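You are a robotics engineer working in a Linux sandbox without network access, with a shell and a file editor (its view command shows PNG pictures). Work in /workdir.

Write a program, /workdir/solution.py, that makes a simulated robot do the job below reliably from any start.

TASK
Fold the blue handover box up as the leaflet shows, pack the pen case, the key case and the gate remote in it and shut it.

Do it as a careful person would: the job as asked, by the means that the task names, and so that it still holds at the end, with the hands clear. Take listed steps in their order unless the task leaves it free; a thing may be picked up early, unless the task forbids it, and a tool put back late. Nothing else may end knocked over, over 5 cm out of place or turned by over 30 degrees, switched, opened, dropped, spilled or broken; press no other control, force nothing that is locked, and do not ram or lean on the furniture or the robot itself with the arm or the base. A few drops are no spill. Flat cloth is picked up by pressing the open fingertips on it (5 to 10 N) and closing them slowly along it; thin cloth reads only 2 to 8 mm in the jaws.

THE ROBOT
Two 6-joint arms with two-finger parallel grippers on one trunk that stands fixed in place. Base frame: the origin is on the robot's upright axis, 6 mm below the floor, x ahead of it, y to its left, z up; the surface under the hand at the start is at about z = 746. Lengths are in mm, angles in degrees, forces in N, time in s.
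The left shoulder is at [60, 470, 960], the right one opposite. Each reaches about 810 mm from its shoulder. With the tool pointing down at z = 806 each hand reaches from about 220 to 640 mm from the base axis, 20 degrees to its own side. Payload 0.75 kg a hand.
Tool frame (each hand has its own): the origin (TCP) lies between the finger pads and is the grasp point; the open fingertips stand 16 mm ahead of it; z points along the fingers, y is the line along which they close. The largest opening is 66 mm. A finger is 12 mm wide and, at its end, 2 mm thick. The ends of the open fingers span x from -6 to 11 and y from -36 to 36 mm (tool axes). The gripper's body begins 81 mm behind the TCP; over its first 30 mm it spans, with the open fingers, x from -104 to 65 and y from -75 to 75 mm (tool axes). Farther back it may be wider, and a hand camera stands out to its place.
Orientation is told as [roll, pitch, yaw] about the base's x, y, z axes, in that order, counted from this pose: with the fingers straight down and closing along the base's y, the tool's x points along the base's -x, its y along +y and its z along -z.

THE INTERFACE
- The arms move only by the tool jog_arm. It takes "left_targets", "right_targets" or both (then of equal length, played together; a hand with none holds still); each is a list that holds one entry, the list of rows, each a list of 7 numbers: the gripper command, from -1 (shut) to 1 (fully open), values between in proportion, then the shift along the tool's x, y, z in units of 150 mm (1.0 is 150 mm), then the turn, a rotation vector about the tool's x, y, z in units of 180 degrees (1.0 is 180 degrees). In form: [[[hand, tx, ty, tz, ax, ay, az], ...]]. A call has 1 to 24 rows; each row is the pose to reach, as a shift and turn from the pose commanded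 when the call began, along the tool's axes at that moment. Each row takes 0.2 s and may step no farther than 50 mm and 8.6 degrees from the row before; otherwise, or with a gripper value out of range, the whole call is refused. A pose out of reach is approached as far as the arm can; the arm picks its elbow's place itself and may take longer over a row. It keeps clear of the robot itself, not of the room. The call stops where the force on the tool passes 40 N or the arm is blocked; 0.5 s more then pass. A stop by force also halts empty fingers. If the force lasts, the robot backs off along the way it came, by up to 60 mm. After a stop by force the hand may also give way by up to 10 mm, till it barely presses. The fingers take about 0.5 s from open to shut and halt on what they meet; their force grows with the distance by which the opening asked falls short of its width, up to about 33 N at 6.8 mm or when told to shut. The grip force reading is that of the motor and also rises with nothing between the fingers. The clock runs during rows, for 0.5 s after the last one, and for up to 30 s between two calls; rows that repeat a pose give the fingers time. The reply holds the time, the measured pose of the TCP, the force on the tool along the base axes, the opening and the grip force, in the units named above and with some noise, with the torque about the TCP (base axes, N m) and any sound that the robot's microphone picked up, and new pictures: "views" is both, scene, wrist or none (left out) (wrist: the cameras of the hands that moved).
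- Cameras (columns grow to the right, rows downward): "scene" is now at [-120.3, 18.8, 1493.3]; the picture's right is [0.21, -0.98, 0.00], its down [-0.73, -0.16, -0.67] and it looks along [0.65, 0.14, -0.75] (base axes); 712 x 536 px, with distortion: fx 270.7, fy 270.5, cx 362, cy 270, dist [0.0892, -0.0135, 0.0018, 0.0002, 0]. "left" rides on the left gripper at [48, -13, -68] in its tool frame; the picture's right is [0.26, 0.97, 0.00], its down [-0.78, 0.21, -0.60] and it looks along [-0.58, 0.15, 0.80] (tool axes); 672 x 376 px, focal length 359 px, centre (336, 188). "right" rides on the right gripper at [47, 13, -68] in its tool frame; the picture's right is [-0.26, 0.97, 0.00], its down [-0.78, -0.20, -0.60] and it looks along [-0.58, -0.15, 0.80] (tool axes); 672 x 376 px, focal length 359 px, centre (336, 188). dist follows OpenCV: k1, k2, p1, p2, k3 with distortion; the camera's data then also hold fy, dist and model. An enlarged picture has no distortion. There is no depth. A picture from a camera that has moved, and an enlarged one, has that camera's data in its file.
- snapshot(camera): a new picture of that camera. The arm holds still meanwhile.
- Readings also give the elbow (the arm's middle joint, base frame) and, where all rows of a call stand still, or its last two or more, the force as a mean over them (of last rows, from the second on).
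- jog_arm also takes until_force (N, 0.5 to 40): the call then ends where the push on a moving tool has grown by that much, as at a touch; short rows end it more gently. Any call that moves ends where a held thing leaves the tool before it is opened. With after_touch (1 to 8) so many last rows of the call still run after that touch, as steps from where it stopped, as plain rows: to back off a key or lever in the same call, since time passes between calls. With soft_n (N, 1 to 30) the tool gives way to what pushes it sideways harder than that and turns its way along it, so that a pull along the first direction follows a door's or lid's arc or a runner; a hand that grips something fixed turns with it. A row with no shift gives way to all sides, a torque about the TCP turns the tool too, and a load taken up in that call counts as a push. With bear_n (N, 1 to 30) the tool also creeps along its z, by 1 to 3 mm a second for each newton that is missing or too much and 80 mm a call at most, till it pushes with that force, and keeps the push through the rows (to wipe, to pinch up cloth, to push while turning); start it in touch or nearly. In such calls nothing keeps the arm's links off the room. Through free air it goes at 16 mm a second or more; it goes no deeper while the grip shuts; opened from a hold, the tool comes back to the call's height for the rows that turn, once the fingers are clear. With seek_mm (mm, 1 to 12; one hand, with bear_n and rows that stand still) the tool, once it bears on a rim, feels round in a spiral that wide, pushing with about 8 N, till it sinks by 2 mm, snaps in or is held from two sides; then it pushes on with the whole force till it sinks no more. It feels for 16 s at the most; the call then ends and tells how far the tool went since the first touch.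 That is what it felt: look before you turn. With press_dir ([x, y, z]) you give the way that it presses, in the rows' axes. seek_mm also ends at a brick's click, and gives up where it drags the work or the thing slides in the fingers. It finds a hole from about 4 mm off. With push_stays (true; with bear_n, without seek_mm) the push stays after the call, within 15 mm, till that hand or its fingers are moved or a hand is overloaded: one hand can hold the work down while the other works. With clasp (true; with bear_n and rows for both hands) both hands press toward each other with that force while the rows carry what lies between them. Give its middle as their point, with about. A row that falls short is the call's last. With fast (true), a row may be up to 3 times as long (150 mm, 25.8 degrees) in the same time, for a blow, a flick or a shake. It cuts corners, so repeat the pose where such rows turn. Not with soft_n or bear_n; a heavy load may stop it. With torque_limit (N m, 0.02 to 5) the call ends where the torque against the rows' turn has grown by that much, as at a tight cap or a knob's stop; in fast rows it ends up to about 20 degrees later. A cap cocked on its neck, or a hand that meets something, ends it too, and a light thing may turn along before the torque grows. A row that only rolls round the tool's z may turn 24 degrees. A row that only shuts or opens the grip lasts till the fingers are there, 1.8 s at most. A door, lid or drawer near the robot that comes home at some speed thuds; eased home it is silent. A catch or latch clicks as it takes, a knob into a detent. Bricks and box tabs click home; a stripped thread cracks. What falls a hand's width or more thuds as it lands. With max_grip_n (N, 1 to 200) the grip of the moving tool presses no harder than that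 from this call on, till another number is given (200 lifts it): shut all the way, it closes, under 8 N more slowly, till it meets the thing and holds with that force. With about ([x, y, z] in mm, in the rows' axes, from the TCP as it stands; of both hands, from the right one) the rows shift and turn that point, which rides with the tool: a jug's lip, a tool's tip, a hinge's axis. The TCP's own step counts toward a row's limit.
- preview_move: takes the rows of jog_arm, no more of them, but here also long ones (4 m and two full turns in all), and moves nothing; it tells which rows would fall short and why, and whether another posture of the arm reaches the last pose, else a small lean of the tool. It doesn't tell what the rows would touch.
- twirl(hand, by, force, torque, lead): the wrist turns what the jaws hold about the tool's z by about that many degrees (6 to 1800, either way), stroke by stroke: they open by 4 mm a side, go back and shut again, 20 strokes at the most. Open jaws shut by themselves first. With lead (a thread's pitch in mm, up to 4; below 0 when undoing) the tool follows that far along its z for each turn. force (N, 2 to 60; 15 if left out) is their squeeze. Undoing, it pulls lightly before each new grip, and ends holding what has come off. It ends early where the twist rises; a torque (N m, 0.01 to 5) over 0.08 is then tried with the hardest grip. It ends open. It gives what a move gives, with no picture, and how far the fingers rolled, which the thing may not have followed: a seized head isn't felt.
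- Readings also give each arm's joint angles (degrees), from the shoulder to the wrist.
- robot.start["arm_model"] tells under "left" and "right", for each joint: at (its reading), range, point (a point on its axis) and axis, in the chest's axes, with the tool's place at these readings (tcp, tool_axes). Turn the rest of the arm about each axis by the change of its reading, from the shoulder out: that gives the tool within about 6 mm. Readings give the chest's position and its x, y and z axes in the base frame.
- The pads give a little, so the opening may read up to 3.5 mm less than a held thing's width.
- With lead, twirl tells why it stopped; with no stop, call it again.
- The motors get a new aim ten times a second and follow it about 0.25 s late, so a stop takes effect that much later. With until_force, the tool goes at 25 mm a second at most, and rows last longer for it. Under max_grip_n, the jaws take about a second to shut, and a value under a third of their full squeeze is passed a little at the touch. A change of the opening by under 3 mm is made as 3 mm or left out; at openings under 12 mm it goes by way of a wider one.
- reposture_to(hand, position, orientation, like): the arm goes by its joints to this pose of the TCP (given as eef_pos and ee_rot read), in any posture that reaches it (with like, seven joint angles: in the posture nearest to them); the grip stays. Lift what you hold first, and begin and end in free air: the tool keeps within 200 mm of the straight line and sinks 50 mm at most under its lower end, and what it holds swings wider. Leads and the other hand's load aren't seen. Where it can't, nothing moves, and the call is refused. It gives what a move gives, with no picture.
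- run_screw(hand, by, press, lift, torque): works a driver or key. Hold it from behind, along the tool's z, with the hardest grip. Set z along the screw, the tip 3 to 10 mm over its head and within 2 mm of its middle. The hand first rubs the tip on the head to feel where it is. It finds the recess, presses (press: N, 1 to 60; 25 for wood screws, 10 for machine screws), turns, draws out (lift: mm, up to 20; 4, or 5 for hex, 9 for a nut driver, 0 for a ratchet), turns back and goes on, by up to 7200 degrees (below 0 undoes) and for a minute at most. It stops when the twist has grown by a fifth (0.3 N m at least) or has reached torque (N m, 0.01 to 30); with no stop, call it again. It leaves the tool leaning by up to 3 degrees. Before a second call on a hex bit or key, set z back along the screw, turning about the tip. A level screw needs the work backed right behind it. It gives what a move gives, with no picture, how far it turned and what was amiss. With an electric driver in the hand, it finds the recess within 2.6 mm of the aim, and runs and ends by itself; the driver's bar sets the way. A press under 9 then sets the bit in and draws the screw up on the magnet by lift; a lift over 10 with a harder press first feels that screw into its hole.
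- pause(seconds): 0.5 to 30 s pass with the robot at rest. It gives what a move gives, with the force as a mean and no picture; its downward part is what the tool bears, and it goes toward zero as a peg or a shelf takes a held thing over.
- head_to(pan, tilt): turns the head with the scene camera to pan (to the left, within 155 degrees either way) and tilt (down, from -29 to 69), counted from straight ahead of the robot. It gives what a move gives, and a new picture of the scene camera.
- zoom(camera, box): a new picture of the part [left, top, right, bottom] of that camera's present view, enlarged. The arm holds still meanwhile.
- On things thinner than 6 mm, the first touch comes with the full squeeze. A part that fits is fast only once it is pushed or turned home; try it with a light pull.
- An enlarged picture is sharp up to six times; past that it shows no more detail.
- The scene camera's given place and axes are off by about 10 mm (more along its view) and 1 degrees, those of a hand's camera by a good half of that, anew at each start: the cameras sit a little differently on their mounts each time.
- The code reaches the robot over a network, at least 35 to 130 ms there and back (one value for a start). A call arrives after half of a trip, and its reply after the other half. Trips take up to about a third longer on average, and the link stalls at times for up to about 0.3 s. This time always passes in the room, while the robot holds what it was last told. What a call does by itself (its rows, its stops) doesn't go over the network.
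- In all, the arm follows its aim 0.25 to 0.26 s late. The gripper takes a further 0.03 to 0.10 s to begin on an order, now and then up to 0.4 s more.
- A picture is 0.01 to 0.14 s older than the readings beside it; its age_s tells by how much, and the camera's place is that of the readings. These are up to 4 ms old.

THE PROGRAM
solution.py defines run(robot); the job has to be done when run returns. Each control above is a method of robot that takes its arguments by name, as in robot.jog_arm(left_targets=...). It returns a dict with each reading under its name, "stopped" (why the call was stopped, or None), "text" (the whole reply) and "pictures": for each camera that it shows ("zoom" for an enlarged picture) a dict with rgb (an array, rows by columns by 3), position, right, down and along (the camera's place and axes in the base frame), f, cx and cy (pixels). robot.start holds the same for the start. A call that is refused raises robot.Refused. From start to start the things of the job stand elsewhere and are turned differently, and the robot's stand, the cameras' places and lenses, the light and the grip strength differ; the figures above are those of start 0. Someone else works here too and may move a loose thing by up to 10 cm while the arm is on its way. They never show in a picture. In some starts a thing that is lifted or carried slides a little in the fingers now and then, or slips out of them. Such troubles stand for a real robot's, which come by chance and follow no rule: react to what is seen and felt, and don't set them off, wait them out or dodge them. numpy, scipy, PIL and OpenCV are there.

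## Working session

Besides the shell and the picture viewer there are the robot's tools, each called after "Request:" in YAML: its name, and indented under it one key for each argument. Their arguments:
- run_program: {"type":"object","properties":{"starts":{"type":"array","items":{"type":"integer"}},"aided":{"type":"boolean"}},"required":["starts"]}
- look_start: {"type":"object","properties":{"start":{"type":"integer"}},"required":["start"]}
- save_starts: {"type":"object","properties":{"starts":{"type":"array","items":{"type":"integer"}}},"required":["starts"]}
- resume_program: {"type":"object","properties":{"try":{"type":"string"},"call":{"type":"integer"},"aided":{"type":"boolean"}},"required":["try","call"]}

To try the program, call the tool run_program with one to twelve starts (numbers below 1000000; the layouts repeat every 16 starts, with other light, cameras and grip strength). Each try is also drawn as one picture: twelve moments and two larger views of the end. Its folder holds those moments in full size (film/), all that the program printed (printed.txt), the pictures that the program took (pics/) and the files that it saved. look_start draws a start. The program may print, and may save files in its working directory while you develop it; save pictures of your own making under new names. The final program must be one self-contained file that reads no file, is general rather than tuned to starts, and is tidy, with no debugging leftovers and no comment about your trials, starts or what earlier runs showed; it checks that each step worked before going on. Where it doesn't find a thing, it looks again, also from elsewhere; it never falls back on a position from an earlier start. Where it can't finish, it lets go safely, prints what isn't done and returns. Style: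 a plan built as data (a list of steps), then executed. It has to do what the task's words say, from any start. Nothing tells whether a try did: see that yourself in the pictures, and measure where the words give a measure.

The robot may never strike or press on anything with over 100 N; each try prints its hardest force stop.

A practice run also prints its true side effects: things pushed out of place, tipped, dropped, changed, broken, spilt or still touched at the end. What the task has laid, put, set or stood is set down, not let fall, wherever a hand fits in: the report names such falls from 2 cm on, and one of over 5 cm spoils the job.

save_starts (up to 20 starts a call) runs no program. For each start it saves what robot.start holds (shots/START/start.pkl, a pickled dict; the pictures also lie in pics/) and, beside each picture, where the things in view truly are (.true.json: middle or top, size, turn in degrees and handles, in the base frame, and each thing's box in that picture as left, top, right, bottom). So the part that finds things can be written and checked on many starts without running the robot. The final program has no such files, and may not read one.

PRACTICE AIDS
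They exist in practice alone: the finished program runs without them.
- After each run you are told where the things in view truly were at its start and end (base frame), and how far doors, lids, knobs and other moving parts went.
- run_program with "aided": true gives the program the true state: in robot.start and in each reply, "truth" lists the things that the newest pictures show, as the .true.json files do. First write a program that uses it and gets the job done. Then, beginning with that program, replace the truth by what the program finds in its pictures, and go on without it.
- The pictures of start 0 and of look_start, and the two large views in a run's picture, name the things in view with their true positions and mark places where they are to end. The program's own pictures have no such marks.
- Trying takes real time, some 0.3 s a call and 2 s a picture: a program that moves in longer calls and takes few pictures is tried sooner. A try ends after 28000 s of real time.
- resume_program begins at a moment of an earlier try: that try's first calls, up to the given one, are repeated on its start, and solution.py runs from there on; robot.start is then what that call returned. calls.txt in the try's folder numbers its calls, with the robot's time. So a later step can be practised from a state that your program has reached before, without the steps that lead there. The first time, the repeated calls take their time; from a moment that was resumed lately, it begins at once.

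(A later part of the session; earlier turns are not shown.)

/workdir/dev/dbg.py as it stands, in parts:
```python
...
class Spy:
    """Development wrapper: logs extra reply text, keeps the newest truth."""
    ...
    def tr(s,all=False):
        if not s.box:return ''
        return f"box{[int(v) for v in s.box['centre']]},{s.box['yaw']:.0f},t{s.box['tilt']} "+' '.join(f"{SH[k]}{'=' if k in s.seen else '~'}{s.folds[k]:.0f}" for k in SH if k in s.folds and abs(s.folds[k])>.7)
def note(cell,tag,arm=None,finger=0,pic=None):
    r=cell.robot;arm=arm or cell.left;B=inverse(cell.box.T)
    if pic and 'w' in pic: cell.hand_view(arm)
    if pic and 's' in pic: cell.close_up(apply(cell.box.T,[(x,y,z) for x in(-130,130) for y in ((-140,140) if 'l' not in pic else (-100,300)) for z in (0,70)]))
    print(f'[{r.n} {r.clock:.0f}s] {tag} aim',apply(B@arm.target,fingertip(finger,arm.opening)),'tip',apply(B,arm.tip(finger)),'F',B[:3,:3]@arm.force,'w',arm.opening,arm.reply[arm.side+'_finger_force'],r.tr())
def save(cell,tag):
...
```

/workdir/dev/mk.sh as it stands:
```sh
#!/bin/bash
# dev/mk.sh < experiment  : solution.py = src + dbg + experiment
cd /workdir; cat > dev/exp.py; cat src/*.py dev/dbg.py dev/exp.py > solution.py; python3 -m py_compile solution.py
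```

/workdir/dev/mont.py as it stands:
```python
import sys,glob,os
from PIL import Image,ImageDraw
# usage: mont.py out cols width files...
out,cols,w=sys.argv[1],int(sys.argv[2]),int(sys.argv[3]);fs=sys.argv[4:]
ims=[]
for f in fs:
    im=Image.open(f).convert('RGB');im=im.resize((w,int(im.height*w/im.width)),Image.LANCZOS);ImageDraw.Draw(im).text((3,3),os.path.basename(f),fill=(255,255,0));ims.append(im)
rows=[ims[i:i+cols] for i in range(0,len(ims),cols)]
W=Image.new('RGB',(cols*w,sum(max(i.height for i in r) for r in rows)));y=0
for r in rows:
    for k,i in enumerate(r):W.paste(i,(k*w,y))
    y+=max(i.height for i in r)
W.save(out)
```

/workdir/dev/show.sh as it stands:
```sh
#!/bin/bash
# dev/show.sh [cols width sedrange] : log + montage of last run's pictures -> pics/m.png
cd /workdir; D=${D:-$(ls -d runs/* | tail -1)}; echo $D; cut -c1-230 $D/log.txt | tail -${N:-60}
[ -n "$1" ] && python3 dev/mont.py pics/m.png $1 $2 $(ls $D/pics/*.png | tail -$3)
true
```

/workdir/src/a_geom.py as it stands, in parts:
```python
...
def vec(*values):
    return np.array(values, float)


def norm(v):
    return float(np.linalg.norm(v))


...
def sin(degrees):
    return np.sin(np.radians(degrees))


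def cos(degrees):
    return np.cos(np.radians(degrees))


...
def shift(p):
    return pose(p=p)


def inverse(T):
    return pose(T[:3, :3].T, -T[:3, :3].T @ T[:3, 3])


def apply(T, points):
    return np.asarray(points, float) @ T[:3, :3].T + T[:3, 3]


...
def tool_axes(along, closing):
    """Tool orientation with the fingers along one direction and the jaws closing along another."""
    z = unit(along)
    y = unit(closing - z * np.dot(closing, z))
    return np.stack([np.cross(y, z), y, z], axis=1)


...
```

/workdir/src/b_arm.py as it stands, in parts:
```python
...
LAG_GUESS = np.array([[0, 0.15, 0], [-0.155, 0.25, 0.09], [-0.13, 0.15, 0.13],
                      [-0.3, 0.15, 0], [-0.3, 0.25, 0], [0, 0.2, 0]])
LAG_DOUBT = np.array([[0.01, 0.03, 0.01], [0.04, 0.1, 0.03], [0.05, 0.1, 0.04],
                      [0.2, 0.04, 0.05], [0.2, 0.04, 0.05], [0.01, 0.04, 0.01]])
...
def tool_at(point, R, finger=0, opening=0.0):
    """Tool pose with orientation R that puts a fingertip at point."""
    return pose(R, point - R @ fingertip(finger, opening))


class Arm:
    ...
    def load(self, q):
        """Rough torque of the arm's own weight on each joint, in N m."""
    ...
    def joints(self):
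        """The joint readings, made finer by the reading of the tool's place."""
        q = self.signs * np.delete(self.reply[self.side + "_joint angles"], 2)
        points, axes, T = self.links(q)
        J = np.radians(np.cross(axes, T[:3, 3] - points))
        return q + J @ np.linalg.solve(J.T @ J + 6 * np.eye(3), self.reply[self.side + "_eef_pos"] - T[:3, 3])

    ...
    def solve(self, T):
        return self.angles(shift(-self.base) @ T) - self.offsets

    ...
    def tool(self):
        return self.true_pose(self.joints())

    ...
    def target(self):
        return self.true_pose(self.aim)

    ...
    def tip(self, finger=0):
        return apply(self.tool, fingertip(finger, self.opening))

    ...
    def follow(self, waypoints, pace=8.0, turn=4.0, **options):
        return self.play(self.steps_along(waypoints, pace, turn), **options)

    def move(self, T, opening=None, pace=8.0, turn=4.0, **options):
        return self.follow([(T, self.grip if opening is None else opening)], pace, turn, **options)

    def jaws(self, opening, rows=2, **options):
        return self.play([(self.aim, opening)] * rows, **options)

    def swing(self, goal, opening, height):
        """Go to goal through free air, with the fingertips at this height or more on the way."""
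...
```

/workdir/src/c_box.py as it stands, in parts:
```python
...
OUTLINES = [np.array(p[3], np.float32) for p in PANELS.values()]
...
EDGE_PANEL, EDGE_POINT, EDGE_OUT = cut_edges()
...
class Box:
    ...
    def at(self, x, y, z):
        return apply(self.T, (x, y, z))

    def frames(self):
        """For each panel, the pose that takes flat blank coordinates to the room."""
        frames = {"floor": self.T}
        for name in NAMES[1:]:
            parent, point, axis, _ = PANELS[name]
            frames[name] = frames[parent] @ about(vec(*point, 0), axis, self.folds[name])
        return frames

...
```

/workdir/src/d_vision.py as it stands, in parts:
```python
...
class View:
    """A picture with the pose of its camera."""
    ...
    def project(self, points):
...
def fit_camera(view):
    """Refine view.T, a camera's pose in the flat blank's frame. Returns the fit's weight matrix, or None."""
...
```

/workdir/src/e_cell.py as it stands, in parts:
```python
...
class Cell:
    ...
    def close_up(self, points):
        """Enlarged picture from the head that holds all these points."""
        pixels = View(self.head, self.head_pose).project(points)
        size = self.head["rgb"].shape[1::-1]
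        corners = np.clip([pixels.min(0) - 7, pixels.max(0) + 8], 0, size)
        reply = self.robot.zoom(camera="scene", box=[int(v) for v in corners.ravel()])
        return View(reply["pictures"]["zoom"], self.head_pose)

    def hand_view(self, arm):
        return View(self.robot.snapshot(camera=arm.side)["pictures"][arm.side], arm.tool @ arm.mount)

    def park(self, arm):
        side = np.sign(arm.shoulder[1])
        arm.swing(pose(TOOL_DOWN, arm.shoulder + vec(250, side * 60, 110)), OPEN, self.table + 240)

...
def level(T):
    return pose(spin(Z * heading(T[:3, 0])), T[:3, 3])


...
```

View /workdir/pics/m.png

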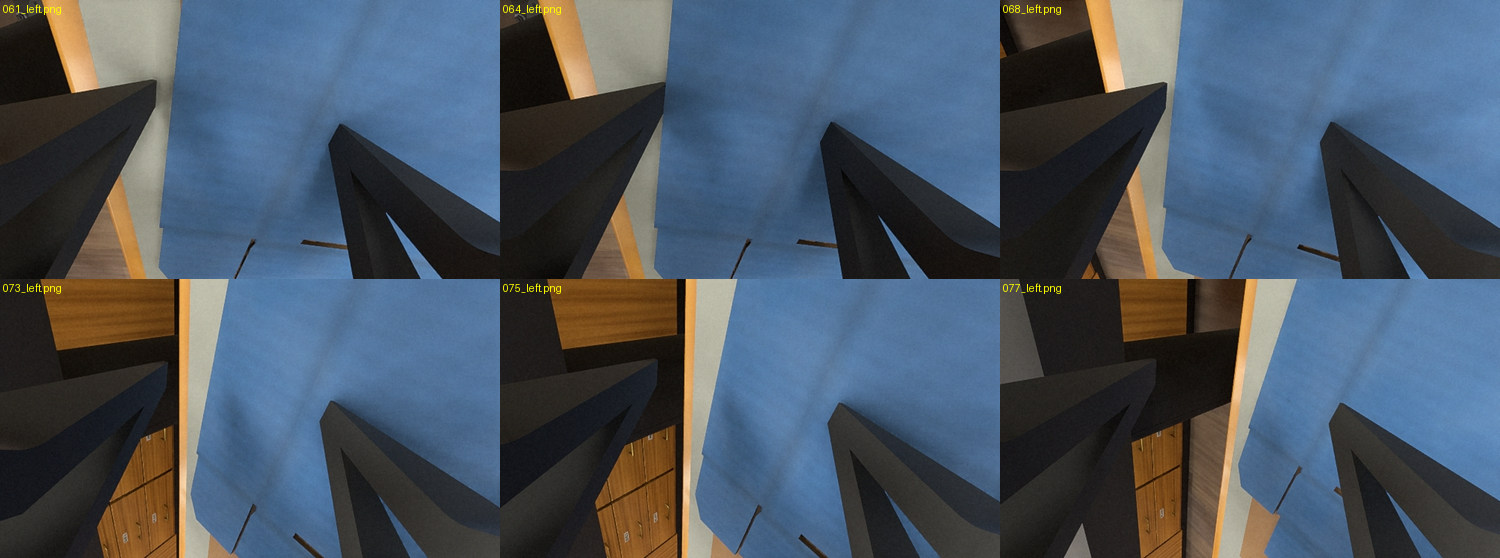

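```bash
cd /workdir && bash dev/mk.sh <<'E'
def run(robot):
    robot=Spy(robot);cell=load(robot,'010_start0/state_cal.pkl');a,b=cell.left,cell.right;B=cell.box.T
    for m in(a,b): m.lag=LAG_GUESS.copy();m.lag_cov=np.array([np.diag(d**2) for d in LAG_DOUBT])
    def P(x,z,th,w): return tool_at(cell.box.at(x,0,z),B[:3,:3]@tool_axes(vec(sin(th),0,-cos(th)),X),1,w)
    a.swing(P(-82,12,2.3,66),66,cell.table+100)
    for w,bear in ((57,8),(55,12)):
        a.move(P(-82,12,2.3,66),66);a.move(P(-82,2.5,2.3,66),pace=1)
        dn=lambda:(a.command[:3,:3].T@-Z).tolist()
        a.jaws(66,rows=6,bear_n=bear,push_stays=True);note(cell,'bear',a,1)
        for ww in (62,w):
            a.jaws(ww,rows=3,bear_n=bear,push_stays=True);note(cell,'close',a,1,'w' if ww==w else None)
        x=-82-(66-w)/2;t0=2.3
        for th in (-2,-6,-12,-20,-30,-45):
            a.follow([(P(x,2.5-t*.03,t,w),w) for t in np.linspace(t0,th,5)[1:]],turn=2,pace=2,bear_n=bear,push_stays=True,press_dir=dn());note(cell,f'roll {th}',a,1,'w' if th in (-12,-45) else None);t0=th
            if th<-10 and robot.folds['side',-1]<2:break
        a.jaws(66);note(cell,'open',a,1,'w')
        a.move(shift(Z*50)@a.target);note(cell,'up',a,1)
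        if robot.folds['side',-1]>4:break
    robot.pause(seconds=5);note(cell,'up',a,1,'w')
    cell.park(a);robot.head_to(pan=120,tilt=0)
E
```

```text
(no output)
```

Request:
resume_program:
  try: "010_start0"
  call: 40
  aided: true

```text
start 0: the program ran to its end; ended at 140 s after 33 calls; force stops 0; side effects: none; picture: runs/013_start0/film.png
truly, at the start (base frame, mm): blue handover box middle [463.0, 194.0, 748.0], turned -6.0 degrees; pen case middle [538.0, -149.0, 761.0], turned -81.0 degrees; blue handover box inside top [464.0, 196.0, 749.0], turned -6.0 degrees; key case middle [408.0, -139.0, 761.0], turned -78.0 degrees; gate remote middle [477.0, -176.0, 760.0], turned -90.0 degrees; blue handover box left front ear middle [333.0, 103.0, 748.0], turned to -0.0 degrees (shut 90.0, open 0.0); blue handover box left side middle [344.0, 207.0, 748.0], turned to 0.0 degrees (shut 90.0, open 0.0); handover goods tray middle [475.0, -156.0, 751.0], turned -83.0 degrees; blue handover box front wall middle [452.0, 90.0, 748.0], turned to -0.0 degrees (shut 90.0, open 0.0); blue handover box wall top middle [449.0, 61.0, 748.0], turned to -0.0 degrees (shut 90.0, open 0.0); blue handover box left back ear middle [356.0, 311.0, 748.0], turned to 0.0 degrees (shut 90.0, open 0.0); blue handover box inner wall middle [446.0, 33.0, 748.0], turned to -0.0 degrees (shut 90.0, open 0.0); blue handover box back wall middle [475.0, 298.0, 748.0], turned to -0.0 degrees (shut 90.0, open 0.0); blue handover box right front ear middle [571.0, 77.0, 748.0], turned to -0.0 degrees (shut 90.0, open 0.0); blue handover box right side middle [582.0, 181.0, 748.0], turned to 0.0 degrees (shut 90.0, open 0.0); blue handover box left lid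 wing middle [377.0, 412.0, 748.0], turned to 0.0 degrees (shut 90.0, open 0.0)
truly, at the end (base frame, mm): blue handover box middle [470.0, 191.0, 748.0], turned -6.0 degrees; gate remote middle [477.0, -176.0, 760.0], turned -90.0 degrees
truly, parts that move: blue handover box left front ear turns from 90 (shut) to 0 (open) degrees: -0 at the start, -0 to -0 on the way, 0 at the end; blue handover box left side turns from 90 (shut) to 0 (open) degrees: 0 at the start, 0 to 4.6 on the way, 1 at the end; blue handover box front wall turns from 90 (shut) to 0 (open) degrees: -0 at the start, -0 to -0 on the way, 0 at the end; blue handover box wall top turns from 90 (shut) to 0 (open) degrees: -0 at the start, -0 to -0 on the way, -0 at the end; blue handover box left back ear turns from 90 (shut) to 0 (open) degrees: 0 at the start, 0 to 0 on the way, 0 at the end; blue handover box inner wall turns from 90 (shut) to 0 (open) degrees: -0 at the start, -0 to -0 on the way, -0 at the end; blue handover box back wall turns from 90 (shut) to 0 (open) degrees: -0 at the start, -0 to -0 on the way, 0 at the end; blue handover box right front ear turns from 90 (shut) to 0 (open) degrees: -0 at the start, -0 to -0 on the way, 0 at the end
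```

```bash
cd /workdir && dev/show.sh 3 500 6
```

```text
runs/013_start0
[45 98s] bear aim [-82.1   0.    2.5] tip [-83.4  -0.4   2.5] F [-3.3  1.6 10. ] w 65.7 0.1 box[464, 194, 748],-6,t0 
[46 100s] close aim [-84.4   0.    2.4] tip [-84.4  -0.2   2.4] F [-2.6  2.  11.7] w 61.1 0.2 box[463, 194, 748],-6,t0 
[48 101s] close aim [-85.6   0.    2.4] tip [-85.2  -0.3   2.4] F [-1.   0.8 10.2] w 58.7 5.0 box[463, 194, 748],-6,t0 
[49 102s] roll -2 aim [-86.1  -0.    2.5] tip [-84.6  -1.4   2.2] F [-7.6  5.2 12.9] w 57.8 1.5 box[464, 193, 748],-6,t0 L=5
[50 104s] roll -6 aim [-86.6  -0.    2.7] tip [-84.4  -1.7   2.5] F [-5.   4.2 12. ] w 56.8 0.0 box[465, 193, 748],-6,t0 
[52 105s] roll -12 aim [-86.6   0.    2.9] tip [-84.1  -1.6   2.6] F [-5.2  2.6 11.4] w 56.8 0.0 box[465, 193, 748],-6,t0 
[54 107s] open aim [-82.9  -0.    2.1] tip [-81.6  -2.1   2.5] F [-5.6  4.4 15.6] w 64.4 0.0 box[467, 192, 748],-6,t0 
[55 109s] up aim [-82.2  -0.   52. ] tip [-81.6  -0.7  47.7] F [-0.1  0.8 -4.6] w 65.7 0.0 box[467, 192, 748],-6,t0 
[58 115s] bear aim [-82.5   0.    2.5] tip [-83.5  -0.2   2.2] F [-2.7  2.1 12.7] w 65.0 0.0 box[468, 192, 748],-6,t0 
[59 116s] close aim [-84.    0.    2.4] tip [-84.   -0.2   2.5] F [-3.   2.3 12.8] w 62.0 0.0 box[467, 192, 748],-6,t0 
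[61 118s] close aim [-87.4   0.    2.3] tip [-86.   -0.4   2.3] F [-0.4  1.5 14.5] w 55.1 1.0 box[466, 192, 748],-6,t0 
[62 119s] roll -2 aim [-87.5  -0.    2.6] tip [-85.1  -0.7   2.4] F [-9.3  6.5 16.8] w 55.1 0.0 box[466, 192, 748],-6,t0 L=4
[63 120s] roll -6 aim [-87.7  -0.    2.7] tip [-85.1  -1.1   2.4] F [-6.2  5.3 14.5] w 54.5 0.0 box[466, 191, 748],-6,t0 L=1
[65 122s] roll -12 aim [-87.9   0.    3. ] tip [-85.2  -1.3   2.4] F [-6.5  4.5 15.4] w 54.1 0.0 box[467, 191, 748],-6,t0 L=1
[67 124s] open aim [-82.8   0.    1.9] tip [-81.5  -2.    2.7] F [-8.1  5.  16.9] w 64.7 0.1 box[470, 191, 748],-6,t0 L=1
[68 126s] up aim [-82.1  -0.   51.7] tip [-81.6  -1.3  45.5] F [ 0.2 -0.1 -3.7] w 66.0 0.1 box[470, 191, 748],-6,t0 L=1
[70 131s] up aim [-82.1  -0.   51.7] tip [-81.6  -1.3  45.5] F [ 0.2 -0.1 -3.7] w 66.0 0.1 box[470, 191, 748],-6,t0 L=1
```

```bash
cd /workdir && bash dev/mk.sh <<'E'
def run(robot):
    robot=Spy(robot);cell=load(robot,'010_start0/state_cal.pkl');a,b=cell.left,cell.right;B=cell.box.T
    for m in(a,b): m.lag=LAG_GUESS.copy();m.lag_cov=np.array([np.diag(d**2) for d in LAG_DOUBT])
    def P(x,z,th,w): return tool_at(cell.box.at(x,0,z),B[:3,:3]@tool_axes(vec(sin(th),0,-cos(th)),X),1,w)
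    a.swing(P(-81,12,2.6,66),66,cell.table+100)
    for grip,bear in ((6,10),):
        a.move(P(-81,2.5,2.6,66),pace=1)
        dn=lambda:(a.command[:3,:3].T@-Z).tolist()
        a.jaws(66,rows=6,bear_n=bear,push_stays=True);note(cell,'bear',a,1)
        a.jaws(48,rows=5,bear_n=bear,push_stays=True,max_grip_n=grip);note(cell,'close',a,1,'w')
        w=a.opening;x=-81-(66-w)/2;t0=2.6
        for th in (-15,-30,-45):
            a.follow([(P(x,2.5-t*.03,t,w),48) for t in np.linspace(t0,th,5)[1:]],turn=5,pace=5,bear_n=bear,push_stays=True,press_dir=dn());note(cell,f'roll {th}',a,1,'w');t0=th
            if th<-10 and robot.folds['side',-1]<4:break
        a.jaws(66);note(cell,'open',a,1,'w')
        a.move(shift(Z*50)@a.target);note(cell,'up',a,1)
    robot.pause(seconds=5);note(cell,'up',a,1,'w')
    cell.park(a);robot.head_to(pan=120,tilt=0)
E
```

```text
(no output)
```

Request:
resume_program:
  try: "010_start0"
  call: 40
  aided: true

```text
start 0: the program ran to its end; ended at 124 s after 16 calls; force stops 0; side effects: none; picture: runs/014_start0/film.png
truly, at the start (base frame, mm): blue handover box middle [463.0, 194.0, 748.0], turned -6.0 degrees; pen case middle [538.0, -149.0, 761.0], turned -81.0 degrees; blue handover box inside top [464.0, 196.0, 749.0], turned -6.0 degrees; key case middle [408.0, -139.0, 761.0], turned -78.0 degrees; gate remote middle [477.0, -176.0, 760.0], turned -90.0 degrees; blue handover box left front ear middle [333.0, 103.0, 748.0], turned to -0.0 degrees (shut 90.0, open 0.0); blue handover box left side middle [344.0, 207.0, 748.0], turned to 0.0 degrees (shut 90.0, open 0.0); handover goods tray middle [475.0, -156.0, 751.0], turned -83.0 degrees; blue handover box front wall middle [452.0, 90.0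, 748.0], turned to -0.0 degrees (shut 90.0, open 0.0); blue handover box wall top middle [449.0, 61.0, 748.0], turned to -0.0 degrees (shut 90.0, open 0.0); blue handover box left back ear middle [356.0, 311.0, 748.0], turned to 0.0 degrees (shut 90.0, open 0.0); blue handover box inner wall middle [446.0, 33.0, 748.0], turned to -0.0 degrees (shut 90.0, open 0.0); blue handover box back wall middle [475.0, 298.0, 748.0], turned to -0.0 degrees (shut 90.0, open 0.0); blue handover box right front ear middle [571.0, 77.0, 748.0], turned to -0.0 degrees (shut 90.0, open 0.0); blue handover box right side middle [582.0, 181.0, 748.0], turned to 0.0 degrees (shut 90.0, open 0.0); blue handover box left lid wing middle [377.0, 412.0, 748.0], turned to 0.0 degrees (shut 90.0, open 0.0)
truly, at the end (base frame, mm): blue handover box middle [469.0, 192.0, 748.0], turned -6.0 degrees; gate remote middle [477.0, -176.0, 760.0], turned -90.0 degrees
truly, parts that move: blue handover box left front ear turns from 90 (shut) to 0 (open) degrees: -0 at the start, -0 to -0 on the way, 0 at the end; blue handover box left side turns from 90 (shut) to 0 (open) degrees: 0 at the start, 0 to 0.6 on the way, 0.6 at the end; blue handover box front wall turns from 90 (shut) to 0 (open) degrees: -0 at the start, -0 to 0.1 on the way, 0.1 at the end; blue handover box wall top turns from 90 (shut) to 0 (open) degrees: -0 at the start, -0 to -0 on the way, 0 at the end; blue handover box left back ear turns from 90 (shut) to 0 (open) degrees: 0 at the start, 0 to 0 on the way, 0 at the end; blue handover box inner wall turns from 90 (shut) to 0 (open) degrees: -0 at the start, -0 to -0 on the way, 0 at the end; blue handover box back wall turns from 90 (shut) to 0 (open) degrees: -0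 at the start, -0 to -0 on the way, 0 at the end; blue handover box right front ear turns from 90 (shut) to 0 (open) degrees: -0 at the start, -0 to -0 on the way, 0 at the end
```

```bash
cd /workdir && dev/show.sh 3 500 6
```

```text
runs/014_start0
[44 97s] bear aim [-81.    0.    2.5] tip [-81.8  -0.8   2.4] F [-2.8  1.8 12.9] w 66.0 0.1 box[463, 194, 748],-6,t0 
[46 104s] close aim [-84.6   0.    2.3] tip [-85.2  -1.1   2.4] F [-2.6  0.9  9.7] w 58.7 7.6 box[463, 194, 748],-6,t0 
[48 106s] roll -15 aim [-90.3   0.    4.5] tip [-86.3  -2.1   2.8] F [-3.1  2.7 11.2] w 46.9 0.2 box[464, 193, 748],-6,t0 
[50 107s] open aim [-82.1   0.    2.3] tip [-80.4  -3.8   2.7] F [-5.8  3.4 19.7] w 64.0 0.1 box[469, 192, 748],-6,t0 
[51 109s] up aim [-81.5  -0.   52.1] tip [-81.4  -1.1  45.7] F [ 0.9 -1.4 -3.1] w 65.3 0.2 box[469, 192, 748],-6,t0 
[53 115s] up aim [-81.5  -0.   52.1] tip [-81.4  -1.1  45.7] F [ 0.9 -1.4 -3.1] w 65.3 0.2 box[469, 192, 748],-6,t0 
```

```bash
cd /workdir && cat >> dev/dbg.py <<'E'
def resight(cell):
    v=cell.close_up(apply(cell.box.T,EDGE_POINT));v.T=inverse(cell.box.T)@cell.head_pose
    if fit_camera(v) is None: print('resight failed');return
    T=cell.head_pose@inverse(v.T);ray=T[:3,3]-cell.head_pose[:3,3];T[:3,3]+=ray*(cell.box.T[2,3]-T[2,3])/ray[2];cell.box.T=level(T)
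def bye(cell):
    for a in(cell.left,cell.right):
        if a.target[2,3]<cell.table+250: a.move(shift(Z*60)@a.target,pace=20);cell.park(a)
    cell.robot.head_to(pan=120,tilt=0)
E
bash dev/mk.sh <<'E'
def run(robot):
    robot=Spy(robot);cell=load(robot,'010_start0/state_cal.pkl');a,b=cell.left,cell.right
    for m in(a,b): m.lag=LAG_GUESS.copy();m.lag_cov=np.array([np.diag(d**2) for d in LAG_DOUBT])
    def P(x,z,th,w): return tool_at(cell.box.at(x,0,z),cell.box.T[:3,:3]@tool_axes(vec(sin(th),0,-cos(th)),X),1,w)
    a.swing(P(-82,12,2.8,66),66,cell.table+100)
    for grip,z in ((1,0),(2,0),(3.5,0)):
        a.move(P(-82,12,2.8,66));a.move(P(-82,z,2.8,66),pace=1);note(cell,'press',a,1)
        a.jaws(50,rows=2,max_grip_n=grip);note(cell,'close',a,1)
        w=a.opening;x=-82-(66-w)/2;t0=2.8
        for th in (-4,-15,-45):
            a.follow([(P(x,z-t*.03,t,w),50) for t in np.linspace(t0,th,7)[1:]],turn=6,pace=6);note(cell,f'roll {th}',a,1,'w');t0=th
            if robot.folds['side',-1]<3:break
        a.move(shift(Z*5)@a.target,66,max_grip_n=200);note(cell,'open',a,1)
        a.move(shift(Z*50)@a.target);note(cell,'up',a,1)
        if robot.folds['side',-1]>5:break
        resight(cell)
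    robot.pause(seconds=5);note(cell,'up',a,1,'w')
    bye(cell)
E
```

```text
(no output)
```

Request:
resume_program:
  try: "010_start0"
  call: 40
  aided: true

```text
start 0: the program ran to its end; ended at 156 s after 31 calls; force stops 0; side effects: none; picture: runs/015_start0/film.png
truly, at the start (base frame, mm): blue handover box middle [463.0, 194.0, 748.0], turned -6.0 degrees; pen case middle [538.0, -149.0, 761.0], turned -81.0 degrees; blue handover box inside top [464.0, 196.0, 749.0], turned -6.0 degrees; key case middle [408.0, -139.0, 761.0], turned -78.0 degrees; gate remote middle [477.0, -176.0, 760.0], turned -90.0 degrees; blue handover box left front ear middle [333.0, 103.0, 748.0], turned to -0.0 degrees (shut 90.0, open 0.0); blue handover box left side middle [344.0, 207.0, 748.0], turned to 0.0 degrees (shut 90.0, open 0.0); handover goods tray middle [475.0, -156.0, 751.0], turned -83.0 degrees; blue handover box front wall middle [452.0, 90.0, 748.0], turned to -0.0 degrees (shut 90.0, open 0.0); blue handover box wall top middle [449.0, 61.0, 748.0], turned to -0.0 degrees (shut 90.0, open 0.0); blue handover box left back ear middle [356.0, 311.0, 748.0], turned to 0.0 degrees (shut 90.0, open 0.0); blue handover box inner wall middle [446.0, 33.0, 748.0], turned to -0.0 degrees (shut 90.0, open 0.0); blue handover box back wall middle [475.0, 298.0, 748.0], turned to -0.0 degrees (shut 90.0, open 0.0); blue handover box right front ear middle [571.0, 77.0, 748.0], turned to -0.0 degrees (shut 90.0, open 0.0); blue handover box right side middle [582.0, 181.0, 748.0], turned to 0.0 degrees (shut 90.0, open 0.0); blue handover box left lid wing middle [377.0, 412.0, 748.0], turned to 0.0 degrees (shut 90.0, open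 0.0)
truly, at the end (base frame, mm): blue handover box middle [477.0, 190.0, 748.0], turned -5.0 degrees; blue handover box inside top [477.0, 191.0, 750.0], turned -5.0 degrees; gate remote middle [477.0, -176.0, 760.0], turned -90.0 degrees; blue handover box left lid wing middle [386.0, 406.0, 748.0], turned to 0.0 degrees (shut 90.0, open 0.0); blue handover box lid flap middle [502.0, 488.0, 748.0], turned to 0.0 degrees (shut 90.0, open 0.0); blue handover box lid middle [494.0, 393.0, 748.0], turned to 0.0 degrees (shut 90.0, open 0.0); blue handover box left back ear middle [367.0, 304.0, 748.0], turned to 0.0 degrees (shut 90.0, open 0.0); blue handover box back wall middle [486.0, 294.0, 748.0], turned to -0.0 degrees (shut 90.0, open 0.0)
truly, parts that move: blue handover box left front ear turns from 90 (shut) to 0 (open) degrees: -0 at the start, -0 to -0 on the way, -0 at the end; blue handover box left side turns from 90 (shut) to 0 (open) degrees: 0 at the start, 0 to 0.9 on the way, 0.5 at the end; blue handover box front wall turns from 90 (shut) to 0 (open) degrees: -0 at the start, -0 to 0.1 on the way, 0 at the end; blue handover box wall top turns from 90 (shut) to 0 (open) degrees: -0 at the start, -0 to -0 on the way, -0 at the end; blue handover box left back ear turns from 90 (shut) to 0 (open) degrees: 0 at the start, 0 to 0 on the way, 0 at the end; blue handover box inner wall turns from 90 (shut) to 0 (open) degrees: -0 at the start, -0 to -0 on the way, -0 at the end; blue handover box back wall turns from 90 (shut) to 0 (open) degrees: -0 at the start, -0 to -0 on the way, -0 at the end; blue handover box right front ear turns from 90 (shut) to 0 (open) degrees: -0 at the start, -0 to -0 on the way, 0 at the end
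```

```bash
cd /workdir && dev/show.sh 3 500 6
```

```text
runs/015_start0
[44 97s] press aim [-82.   0.  -0.] tip [-83.2  -0.9   2.4] F [-3.2  1.7 16.2] w 66.0 0.1 box[464, 194, 748],-6,t0 
[45 103s] close aim [-83.6   0.   -0.1] tip [-85.3  -1.3   2.3] F [-6.9  4.1 16.5] w 62.7 3.0 box[463, 194, 748],-6,t0 
[47 105s] roll -4 aim [-90.2  -0.    0.6] tip [-88.2  -2.    2.6] F [-2.3  1.7  4.9] w 49.5 0.2 box[464, 193, 748],-6,t0 L=1
[48 107s] open aim [-82.4  -0.    5. ] tip [-81.9  -0.7   2.7] F [ 1.6 -1.9 -1.7] w 65.3 0.0 box[469, 193, 748],-6,t0 L=1
[49 109s] up aim [-82.4  -0.   55. ] tip [-80.9  -0.2  55.8] F [ 0.9  0.1 -4. ] w 65.3 0.1 box[469, 193, 748],-6,t0 L=1
[52 114s] press aim [-82.1   0.   -0. ] tip [-82.1  -0.1   2.5] F [-2.7  3.3 14.7] w 65.7 1.6 box[469, 193, 748],-6,t0 L=1
[53 120s] close aim [-83.1   0.   -0.1] tip [-84.1  -0.5   2.3] F [-5.8  3.9 18.3] w 63.7 2.5 box[468, 193, 748],-6,t0 L=1
[55 122s] roll -4 aim [-89.6  -0.    0.6] tip [-87.2  -1.    2.5] F [-2.2  2.1  4.2] w 50.8 0.1 box[468, 192, 748],-6,t0 L=1
[56 123s] open aim [-82.  -0.   5.] tip [-81.2  -1.8   2.7] F [ 1.1 -1.5 -2.6] w 66.0 0.1 box[473, 191, 748],-5,t0 L=1
[57 125s] up aim [-82.2  -0.   55.1] tip [-80.2   0.6  56. ] F [ 0.7 -0.7 -4.3] w 65.7 0.0 box[473, 191, 748],-5,t0 L=1
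[60 130s] press aim [-82.   0.  -0.] tip [-82.5   0.    2.4] F [-2.5  2.4 10. ] w 66.0 0.1 box[473, 191, 748],-5,t0 L=1
[61 136s] close aim [-83.6   0.   -0.1] tip [-85.   -0.7   2.3] F [-3.2  2.6 16.6] w 62.7 3.6 box[471, 191, 748],-5,t0 L=1
[63 138s] roll -4 aim [-86.4  -0.    0.3] tip [-84.9  -1.7   2.5] F [-2.4  2.4  3.4] w 57.1 0.3 box[473, 190, 748],-5,t0 
[64 139s] open aim [-82.  -0.   5.] tip [-81.2  -1.7   2.9] F [ 3.4 -2.4 -2.7] w 66.0 0.1 box[477, 190, 748],-5,t0 
[65 141s] up aim [-82.  -0.  55.] tip [-80.1  -0.3  55.8] F [ 0.8 -1.2 -4. ] w 66.0 0.1 box[477, 190, 748],-5,t0 
[68 147s] up aim [-86.2   1.7  55. ] tip [-84.3   1.4  55.8] F [ 0.8 -1.2 -4. ] w 66.0 0.1 box[477, 190, 748],-5,t0 
```

```bash
cd /workdir && python3 - <<'E'
s=open('dev/dbg.py').read()
s=s.replace("    if pic and 'w' in pic: cell.hand_view(arm)\n","    if pic and 'w' in pic: draw(cell,cell.hand_view(arm),tag)\n")
s=s.replace("    if pic and 's' in pic: cell.close_up(apply(cell.box.T,[(x,y,z) for x in(-130,130) for y in ((-140,140) if 'l' not in pic else (-100,300)) for z in (0,70)]))\n",
"    if pic and 's' in pic: draw(cell,cell.close_up(apply(cell.box.T,[(x,y,z) for x in(-130,130) for y in ((-140,140) if 'l' not in pic else (-100,300)) for z in (0,70 if 'h' not in pic else 200)])),tag)\n"
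"    if pic and 'o' in pic:\n        o=cell.left if arm is cell.right else cell.right;v=View(r.start['pictures'].get(o.side) or dict(rgb=np.zeros((2,2,3)),f=359,cx=336,cy=188),o.tool@o.mount);c=v.project(arm.tip(-finger));k=70\n"
"        draw(cell,View(r.zoom(camera=o.side,box=[int(v) for v in np.clip([c[0]-k,c[1]-k*.6,c[0]+k,c[1]+k*.6],0,[672,376]*2)])['pictures']['zoom'],v.T),tag)\n")
s+='''
def draw(cell,view,tag,box=None):
    import os;os.makedirs('my',exist_ok=True);r=cell.robot;box=box or cell.box
    name=f"my/{r.n:03d}_{tag.replace(' ','_')}";pickle.dump((view.picture,view.T,box.T,box.folds,r.folds,r.box,[(a.tool,a.opening,a.joints()) for a in(cell.left,cell.right)]),open(name+'.pkl','wb'))
    im=np.ascontiguousarray(view.picture['rgb'][...,::-1])
    for T,o in zip(box.frames().values(),OUTLINES):
        for a,b in zip(o,np.roll(o,-1,0)):
            n=int(norm(b-a)/5)+2
            for p in view.project(apply(T,np.c_[np.linspace(a,b,n),np.full(n,1.5)])):
                if np.abs(p).max()<2000:cv2.circle(im,(int(p[0]*8),int(p[1]*8)),4,(0,255,255),-1,cv2.LINE_AA,3)
    cv2.imwrite(name+'.png',im)
'''
open('dev/dbg.py','w').write(s)
s=open('dev/show.sh').read().replace('$D/pics/*.png','$D/my/*.png');open('dev/show.sh','w').write(s)
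E
bash dev/mk.sh <<'E'
def run(robot):
    robot=Spy(robot);cell=load(robot,'010_start0/state_cal.pkl');a,b=cell.left,cell.right
    for m in(a,b): m.lag=LAG_GUESS.copy();m.lag_cov=np.array([np.diag(d**2) for d in LAG_DOUBT])
    def P(x,z,th,w): return tool_at(cell.box.at(x,0,z),cell.box.T[:3,:3]@tool_axes(vec(sin(th),0,-cos(th)),X),1,w)
    T=tool_at(cell.box.at(-140,-170,15),cell.box.T[:3,:3]@tool_axes(vec(0,sin(40),-cos(40)),-X));print(b.solve(T))
    b.swing(T,66,cell.table+100)
    a.swing(P(-80,12,2.8,66),66,cell.table+100)
    for t0,z,w0,w1 in ((2.8,1.5,59,53),(3.5,1.5,59,53)):
        a.move(P(-80,12,t0,66));a.move(P(-80,z+.5,t0,66),pace=1);note(cell,'press',a,1,'wo')
        a.jaws(w0,rows=2);note(cell,'close',a,1,'wo')
        x=-80-(66-w0)/2
        a.follow([(P(x,z-2,t0+(-10-t0)*k/6,w0),w0+(w1-w0)*k/12) for k in range(1,7)],turn=6,pace=6);note(cell,f'roll',a,1,'wo')
        if robot.folds['side',-1]>3:
            a.follow([(P(x,z-1,-10-35*k/6,w0),w0+(w1-w0)*(k+6)/12) for k in range(1,7)],turn=6,pace=6);note(cell,f'roll',a,1,'wo')
        a.move(shift(Z*7)@a.target,66);note(cell,'open',a,1)
        a.move(shift(Z*50)@a.target);note(cell,'up',a,1)
        if robot.folds['side',-1]>5:break
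        resight(cell)
    bye(cell)
E
```

```text
(no output)
```

Request:
resume_program:
  try: "010_start0"
  call: 40
  aided: true

```text
start 0: the program ran to its end; ended at 141 s after 36 calls; force stops 0; side effects: none; picture: runs/016_start0/film.png
truly, at the start (base frame, mm): blue handover box middle [463.0, 194.0, 748.0], turned -6.0 degrees; pen case middle [538.0, -149.0, 761.0], turned -81.0 degrees; blue handover box inside top [464.0, 196.0, 749.0], turned -6.0 degrees; key case middle [408.0, -139.0, 761.0], turned -78.0 degrees; gate remote middle [477.0, -176.0, 760.0], turned -90.0 degrees; blue handover box left front ear middle [333.0, 103.0, 748.0], turned to -0.0 degrees (shut 90.0, open 0.0); blue handover box left side middle [344.0, 207.0, 748.0], turned to 0.0 degrees (shut 90.0, open 0.0); handover goods tray middle [475.0, -156.0, 751.0], turned -83.0 degrees; blue handover box front wall middle [452.0, 90.0, 748.0], turned to -0.0 degrees (shut 90.0, open 0.0); blue handover box wall top middle [449.0, 61.0, 748.0], turned to -0.0 degrees (shut 90.0, open 0.0); blue handover box left back ear middle [356.0, 311.0, 748.0], turned to 0.0 degrees (shut 90.0, open 0.0); blue handover box inner wall middle [446.0, 33.0, 748.0], turned to -0.0 degrees (shut 90.0, open 0.0); blue handover box back wall middle [475.0, 298.0, 748.0], turned to -0.0 degrees (shut 90.0, open 0.0); blue handover box right front ear middle [571.0, 77.0, 748.0], turned to -0.0 degrees (shut 90.0, open 0.0); blue handover box right side middle [582.0, 181.0, 748.0], turned to 0.0 degrees (shut 90.0, open 0.0); blue handover box left lid wing middle [377.0, 412.0, 748.0], turned to 0.0 degrees (shut 90.0, open 0.0)
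truly, at the end (base frame, mm): blue handover box middle [474.0, 192.0, 748.0], turned -5.0 degrees; blue handover box inside top [474.0, 193.0, 750.0], turned -5.0 degrees; gate remote middle [477.0, -176.0, 760.0], turned -90.0 degrees; blue handover box left lid wing middle [384.0, 408.0, 748.0], turned to 0.0 degrees (shut 90.0, open 0.0); blue handover box lid flap middle [501.0, 490.0, 748.0], turned to 0.0 degrees (shut 90.0, open 0.0); blue handover box lid middle [493.0, 395.0, 748.0], turned to -0.0 degrees (shut 90.0, open 0.0); blue handover box left back ear middle [365.0, 306.0, 749.0], turned to 0.0 degrees (shut 90.0, open 0.0); blue handover box back wall middle [484.0, 296.0, 748.0], turned to 0.0 degrees (shut 90.0, open 0.0)
truly, parts that move: blue handover box left front ear turns from 90 (shut) to 0 (open) degrees: -0 at the start, -0 to -0 on the way, 0 at the end; blue handover box left side turns from 90 (shut) to 0 (open) degrees: 0 at the start, 0 to 1.4 on the way, 1.4 at the end; blue handover box front wall turns from 90 (shut) to 0 (open) degrees: -0 at the start, -0 to -0 on the way, 0 at the end; blue handover box wall top turns from 90 (shut) to 0 (open) degrees: -0 at the start, -0 to -0 on the way, -0 at the end; blue handover box left back ear turns from 90 (shut) to 0 (open) degrees: 0 at the start, 0 to 0 on the way, 0 at the end; blue handover box inner wall turns from 90 (shut) to 0 (open) degrees: -0 at the start, -0 to -0 on the way, 0 at the end; blue handover box back wall turns from 90 (shut) to 0 (open) degrees: -0 at the start, -0 to -0 on the way, 0 at the end; blue handover box right front ear turns from 90 (shut) to 0 (open) degrees: -0 at the start, -0 to -0 on the way, 0 at the end
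```

```bash
cd /workdir && dev/show.sh 4 480 12
```

```text
runs/016_start0
[ 59.3  39.6  98.2  71.1  15.1 -90.1]
[48 103s] press aim [-80.   0.   2.] tip [-81.5  -1.3   2.5] F [-1.2  1.   5.9] w 66.0 0.0 box[463, 194, 748],-6,t0 
[51 105s] close aim [-83.1   0.    1.8] tip [-84.3  -1.1   2.5] F [-3.3  2.4  6.8] w 59.7 2.5 box[463, 194, 748],-6,t0 
[54 107s] roll aim [-84.8   0.   -0.3] tip [-83.5  -2.5   2.5] F [-4.5  2.5  4.7] w 56.4 0.1 box[466, 193, 748],-6,t0 L=1
[55 109s] open aim [-80.1  -0.    5.9] tip [-79.2  -0.1   3.9] F [ 0.9 -0.3 -2.6] w 66.0 0.1 box[469, 193, 748],-6,t0 L=1
[56 111s] up aim [-80.1  -0.   55.9] tip [-77.9   0.8  57.9] F [ 0.5 -0.3 -3.1] w 66.0 0.1 box[469, 193, 748],-6,t0 L=1
[61 116s] press aim [-80.   0.   2.] tip [-81.4   0.4   3.6] F [-1.7  1.6  9.2] w 66.0 0.0 box[469, 193, 748],-6,t0 L=1
[64 117s] close aim [-82.9   0.    1.8] tip [-86.8  -0.3   2.5] F [-6.6  4.1 17.1] w 60.1 3.0 box[469, 193, 748],-6,t0 L=1
[67 120s] roll aim [-84.8   0.   -0.3] tip [-84.4  -1.9   2.7] F [-4.8  2.4  5. ] w 56.4 0.1 box[472, 192, 748],-5,t0 L=1
[68 121s] open aim [-80.2  -0.    5.9] tip [-80.7   0.8   2.7] F [ 1.7 -0.5 -3.7] w 65.7 0.1 box[474, 192, 748],-5,t0 L=1
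[69 123s] up aim [-80.2  -0.   55.9] tip [-79.    0.1  56.9] F [ 0.6 -2.1 -4. ] w 65.7 0.0 box[474, 192, 748],-5,t0 L=1
```

View /workdir/pics/m.png

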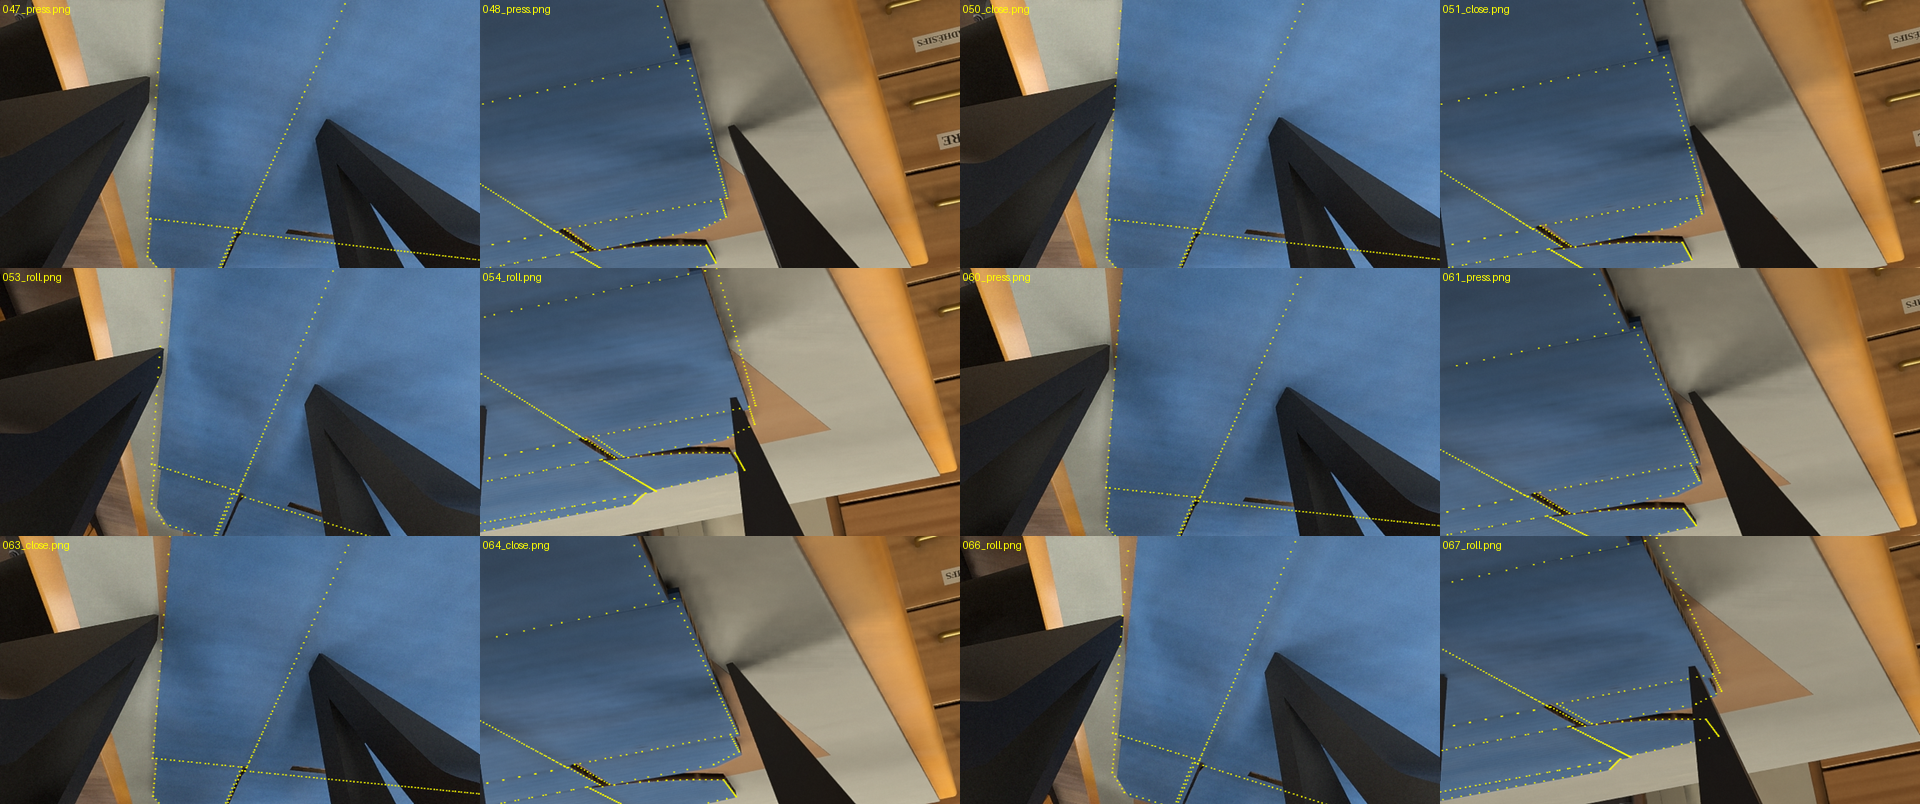

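```bash
cd /workdir && sed -i 's/{s.folds\[k\]:.0f}" for k in SH if k in s.folds and abs(s.folds\[k\])>.7/{s.folds[k]:.1f}" for k in SH if k in s.folds and abs(s.folds[k])>.25/' dev/dbg.py
bash dev/mk.sh <<'E'
def run(robot):
    robot=Spy(robot);cell=load(robot,'010_start0/state_cal.pkl');a,b=cell.left,cell.right
    for m in(a,b): m.lag=LAG_GUESS.copy();m.lag_cov=np.array([np.diag(d**2) for d in LAG_DOUBT])
    def P(x,z,th,w): return tool_at(cell.box.at(x,0,z),cell.box.T[:3,:3]@tool_axes(vec(sin(th),0,-cos(th)),X),1,w)
    T=tool_at(cell.box.at(-160,-170,15),cell.box.T[:3,:3]@tool_axes(vec(0,sin(40),-cos(40)),-X))
    b.swing(T,66,cell.table+100)
    a.swing(P(-80,12,2.2,66),66,cell.table+100)
    dn=lambda:(a.command[:3,:3].T@-Z).tolist()
    for t0,grip in ((2.3,6),):
        a.move(P(-80,12,t0,66));a.move(P(-80,1,t0,66),pace=1);note(cell,'press',a,1)
        a.lag[:,1:]=0;z=-2
        a.move(P(-82,z,t0,62),52,max_grip_n=grip);a.jaws(52);note(cell,'close',a,1,'o')
        w=a.opening;x=-80-(66-w)/2
        for th in (1,0,-1,-2,-4,-6,-8,-12,-16,-22,-30,-38,-46):
            a.move(P(x,z,th,w),turn=4);note(cell,f'roll {th}',a,1,'o' if th>-13 else None)
            if a.opening<53.5:break
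        a.move(shift(Z*9)@a.target,66);note(cell,'open',a,1)
        a.move(shift(Z*50)@a.target);note(cell,'up',a,1)
    bye(cell)
E
```

```text
(no output)
```

Request:
resume_program:
  try: "010_start0"
  call: 40
  aided: true

```text
start 0: the program ran to its end; ended at 128 s after 19 calls; force stops 0; side effects: none; picture: runs/017_start0/film.png
truly, at the start (base frame, mm): blue handover box middle [463.0, 194.0, 748.0], turned -6.0 degrees; pen case middle [538.0, -149.0, 761.0], turned -81.0 degrees; blue handover box inside top [464.0, 196.0, 749.0], turned -6.0 degrees; key case middle [408.0, -139.0, 761.0], turned -78.0 degrees; gate remote middle [477.0, -176.0, 760.0], turned -90.0 degrees; blue handover box left front ear middle [333.0, 103.0, 748.0], turned to -0.0 degrees (shut 90.0, open 0.0); blue handover box left side middle [344.0, 207.0, 748.0], turned to 0.0 degrees (shut 90.0, open 0.0); handover goods tray middle [475.0, -156.0, 751.0], turned -83.0 degrees; blue handover box front wall middle [452.0, 90.0, 748.0], turned to -0.0 degrees (shut 90.0, open 0.0); blue handover box wall top middle [449.0, 61.0, 748.0], turned to -0.0 degrees (shut 90.0, open 0.0); blue handover box left back ear middle [356.0, 311.0, 748.0], turned to 0.0 degrees (shut 90.0, open 0.0); blue handover box inner wall middle [446.0, 33.0, 748.0], turned to -0.0 degrees (shut 90.0, open 0.0); blue handover box back wall middle [475.0, 298.0, 748.0], turned to -0.0 degrees (shut 90.0, open 0.0); blue handover box right front ear middle [571.0, 77.0, 748.0], turned to -0.0 degrees (shut 90.0, open 0.0); blue handover box right side middle [582.0, 181.0, 748.0], turned to 0.0 degrees (shut 90.0, open 0.0); blue handover box left lid wing middle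 [377.0, 412.0, 748.0], turned to 0.0 degrees (shut 90.0, open 0.0)
truly, at the end (base frame, mm): blue handover box middle [469.0, 194.0, 748.0], turned -6.0 degrees; gate remote middle [477.0, -176.0, 760.0], turned -90.0 degrees; blue handover box left lid wing middle [381.0, 411.0, 748.0], turned to 0.0 degrees (shut 90.0, open 0.0); blue handover box lid flap middle [498.0, 492.0, 748.0], turned to 0.0 degrees (shut 90.0, open 0.0); blue handover box lid middle [489.0, 397.0, 748.0], turned to 0.0 degrees (shut 90.0, open 0.0); blue handover box left back ear middle [360.0, 309.0, 748.0], turned to 0.0 degrees (shut 90.0, open 0.0); blue handover box back wall middle [479.0, 298.0, 748.0], turned to -0.0 degrees (shut 90.0, open 0.0)
truly, parts that move: blue handover box left front ear turns from 90 (shut) to 0 (open) degrees: -0 at the start, -0 to -0 on the way, -0 at the end; blue handover box left side turns from 90 (shut) to 0 (open) degrees: 0 at the start, 0 to 0.9 on the way, 0.9 at the end; blue handover box front wall turns from 90 (shut) to 0 (open) degrees: -0 at the start, -0 to -0 on the way, 0 at the end; blue handover box wall top turns from 90 (shut) to 0 (open) degrees: -0 at the start, -0 to -0 on the way, 0 at the end; blue handover box left back ear turns from 90 (shut) to 0 (open) degrees: 0 at the start, 0 to 0 on the way, 0 at the end; blue handover box inner wall turns from 90 (shut) to 0 (open) degrees: -0 at the start, -0 to -0 on the way, 0 at the end; blue handover box back wall turns from 90 (shut) to 0 (open) degrees: -0 at the start, -0 to -0 on the way, -0 at the end; blue handover box right front ear turns from 90 (shut) to 0 (open) degrees: -0 at the start, -0 to -0 on the way, 0 at the end
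```

```bash
cd /workdir && dev/show.sh 4 400 12
```

```text
runs/017_start0
[46 104s] press aim [-80.1   0.    1. ] tip [-80.5  -0.7   2.5] F [-2.1  1.5  7.9] w 65.7 0.0 box[464, 194, 748],-6,t0 
[49 106s] close aim [-82.4   0.   -2. ] tip [-81.8  -1.3   2.4] F [-3.6  2.4  8.7] w 61.1 5.3 box[464, 194, 748],-6,t0 
[51 108s] roll 1 aim [-86.9   0.   -2.1] tip [-86.1  -2.1   2.4] F [-4.9  1.4  2.2] w 52.1 1.1 box[469, 194, 748],-6,t0 L=0.9
[52 109s] open aim [-80.2   0.    7. ] tip [-81.4  -0.4   2.6] F [ 1.7 -1.1 -3.7] w 65.7 0.1 box[469, 194, 748],-6,t0 L=0.9
[53 111s] up aim [-80.2   0.   57. ] tip [-83.5   1.9  51. ] F [ 0.3 -0.9 -3.8] w 65.7 0.2 box[469, 194, 748],-6,t0 L=0.9
```

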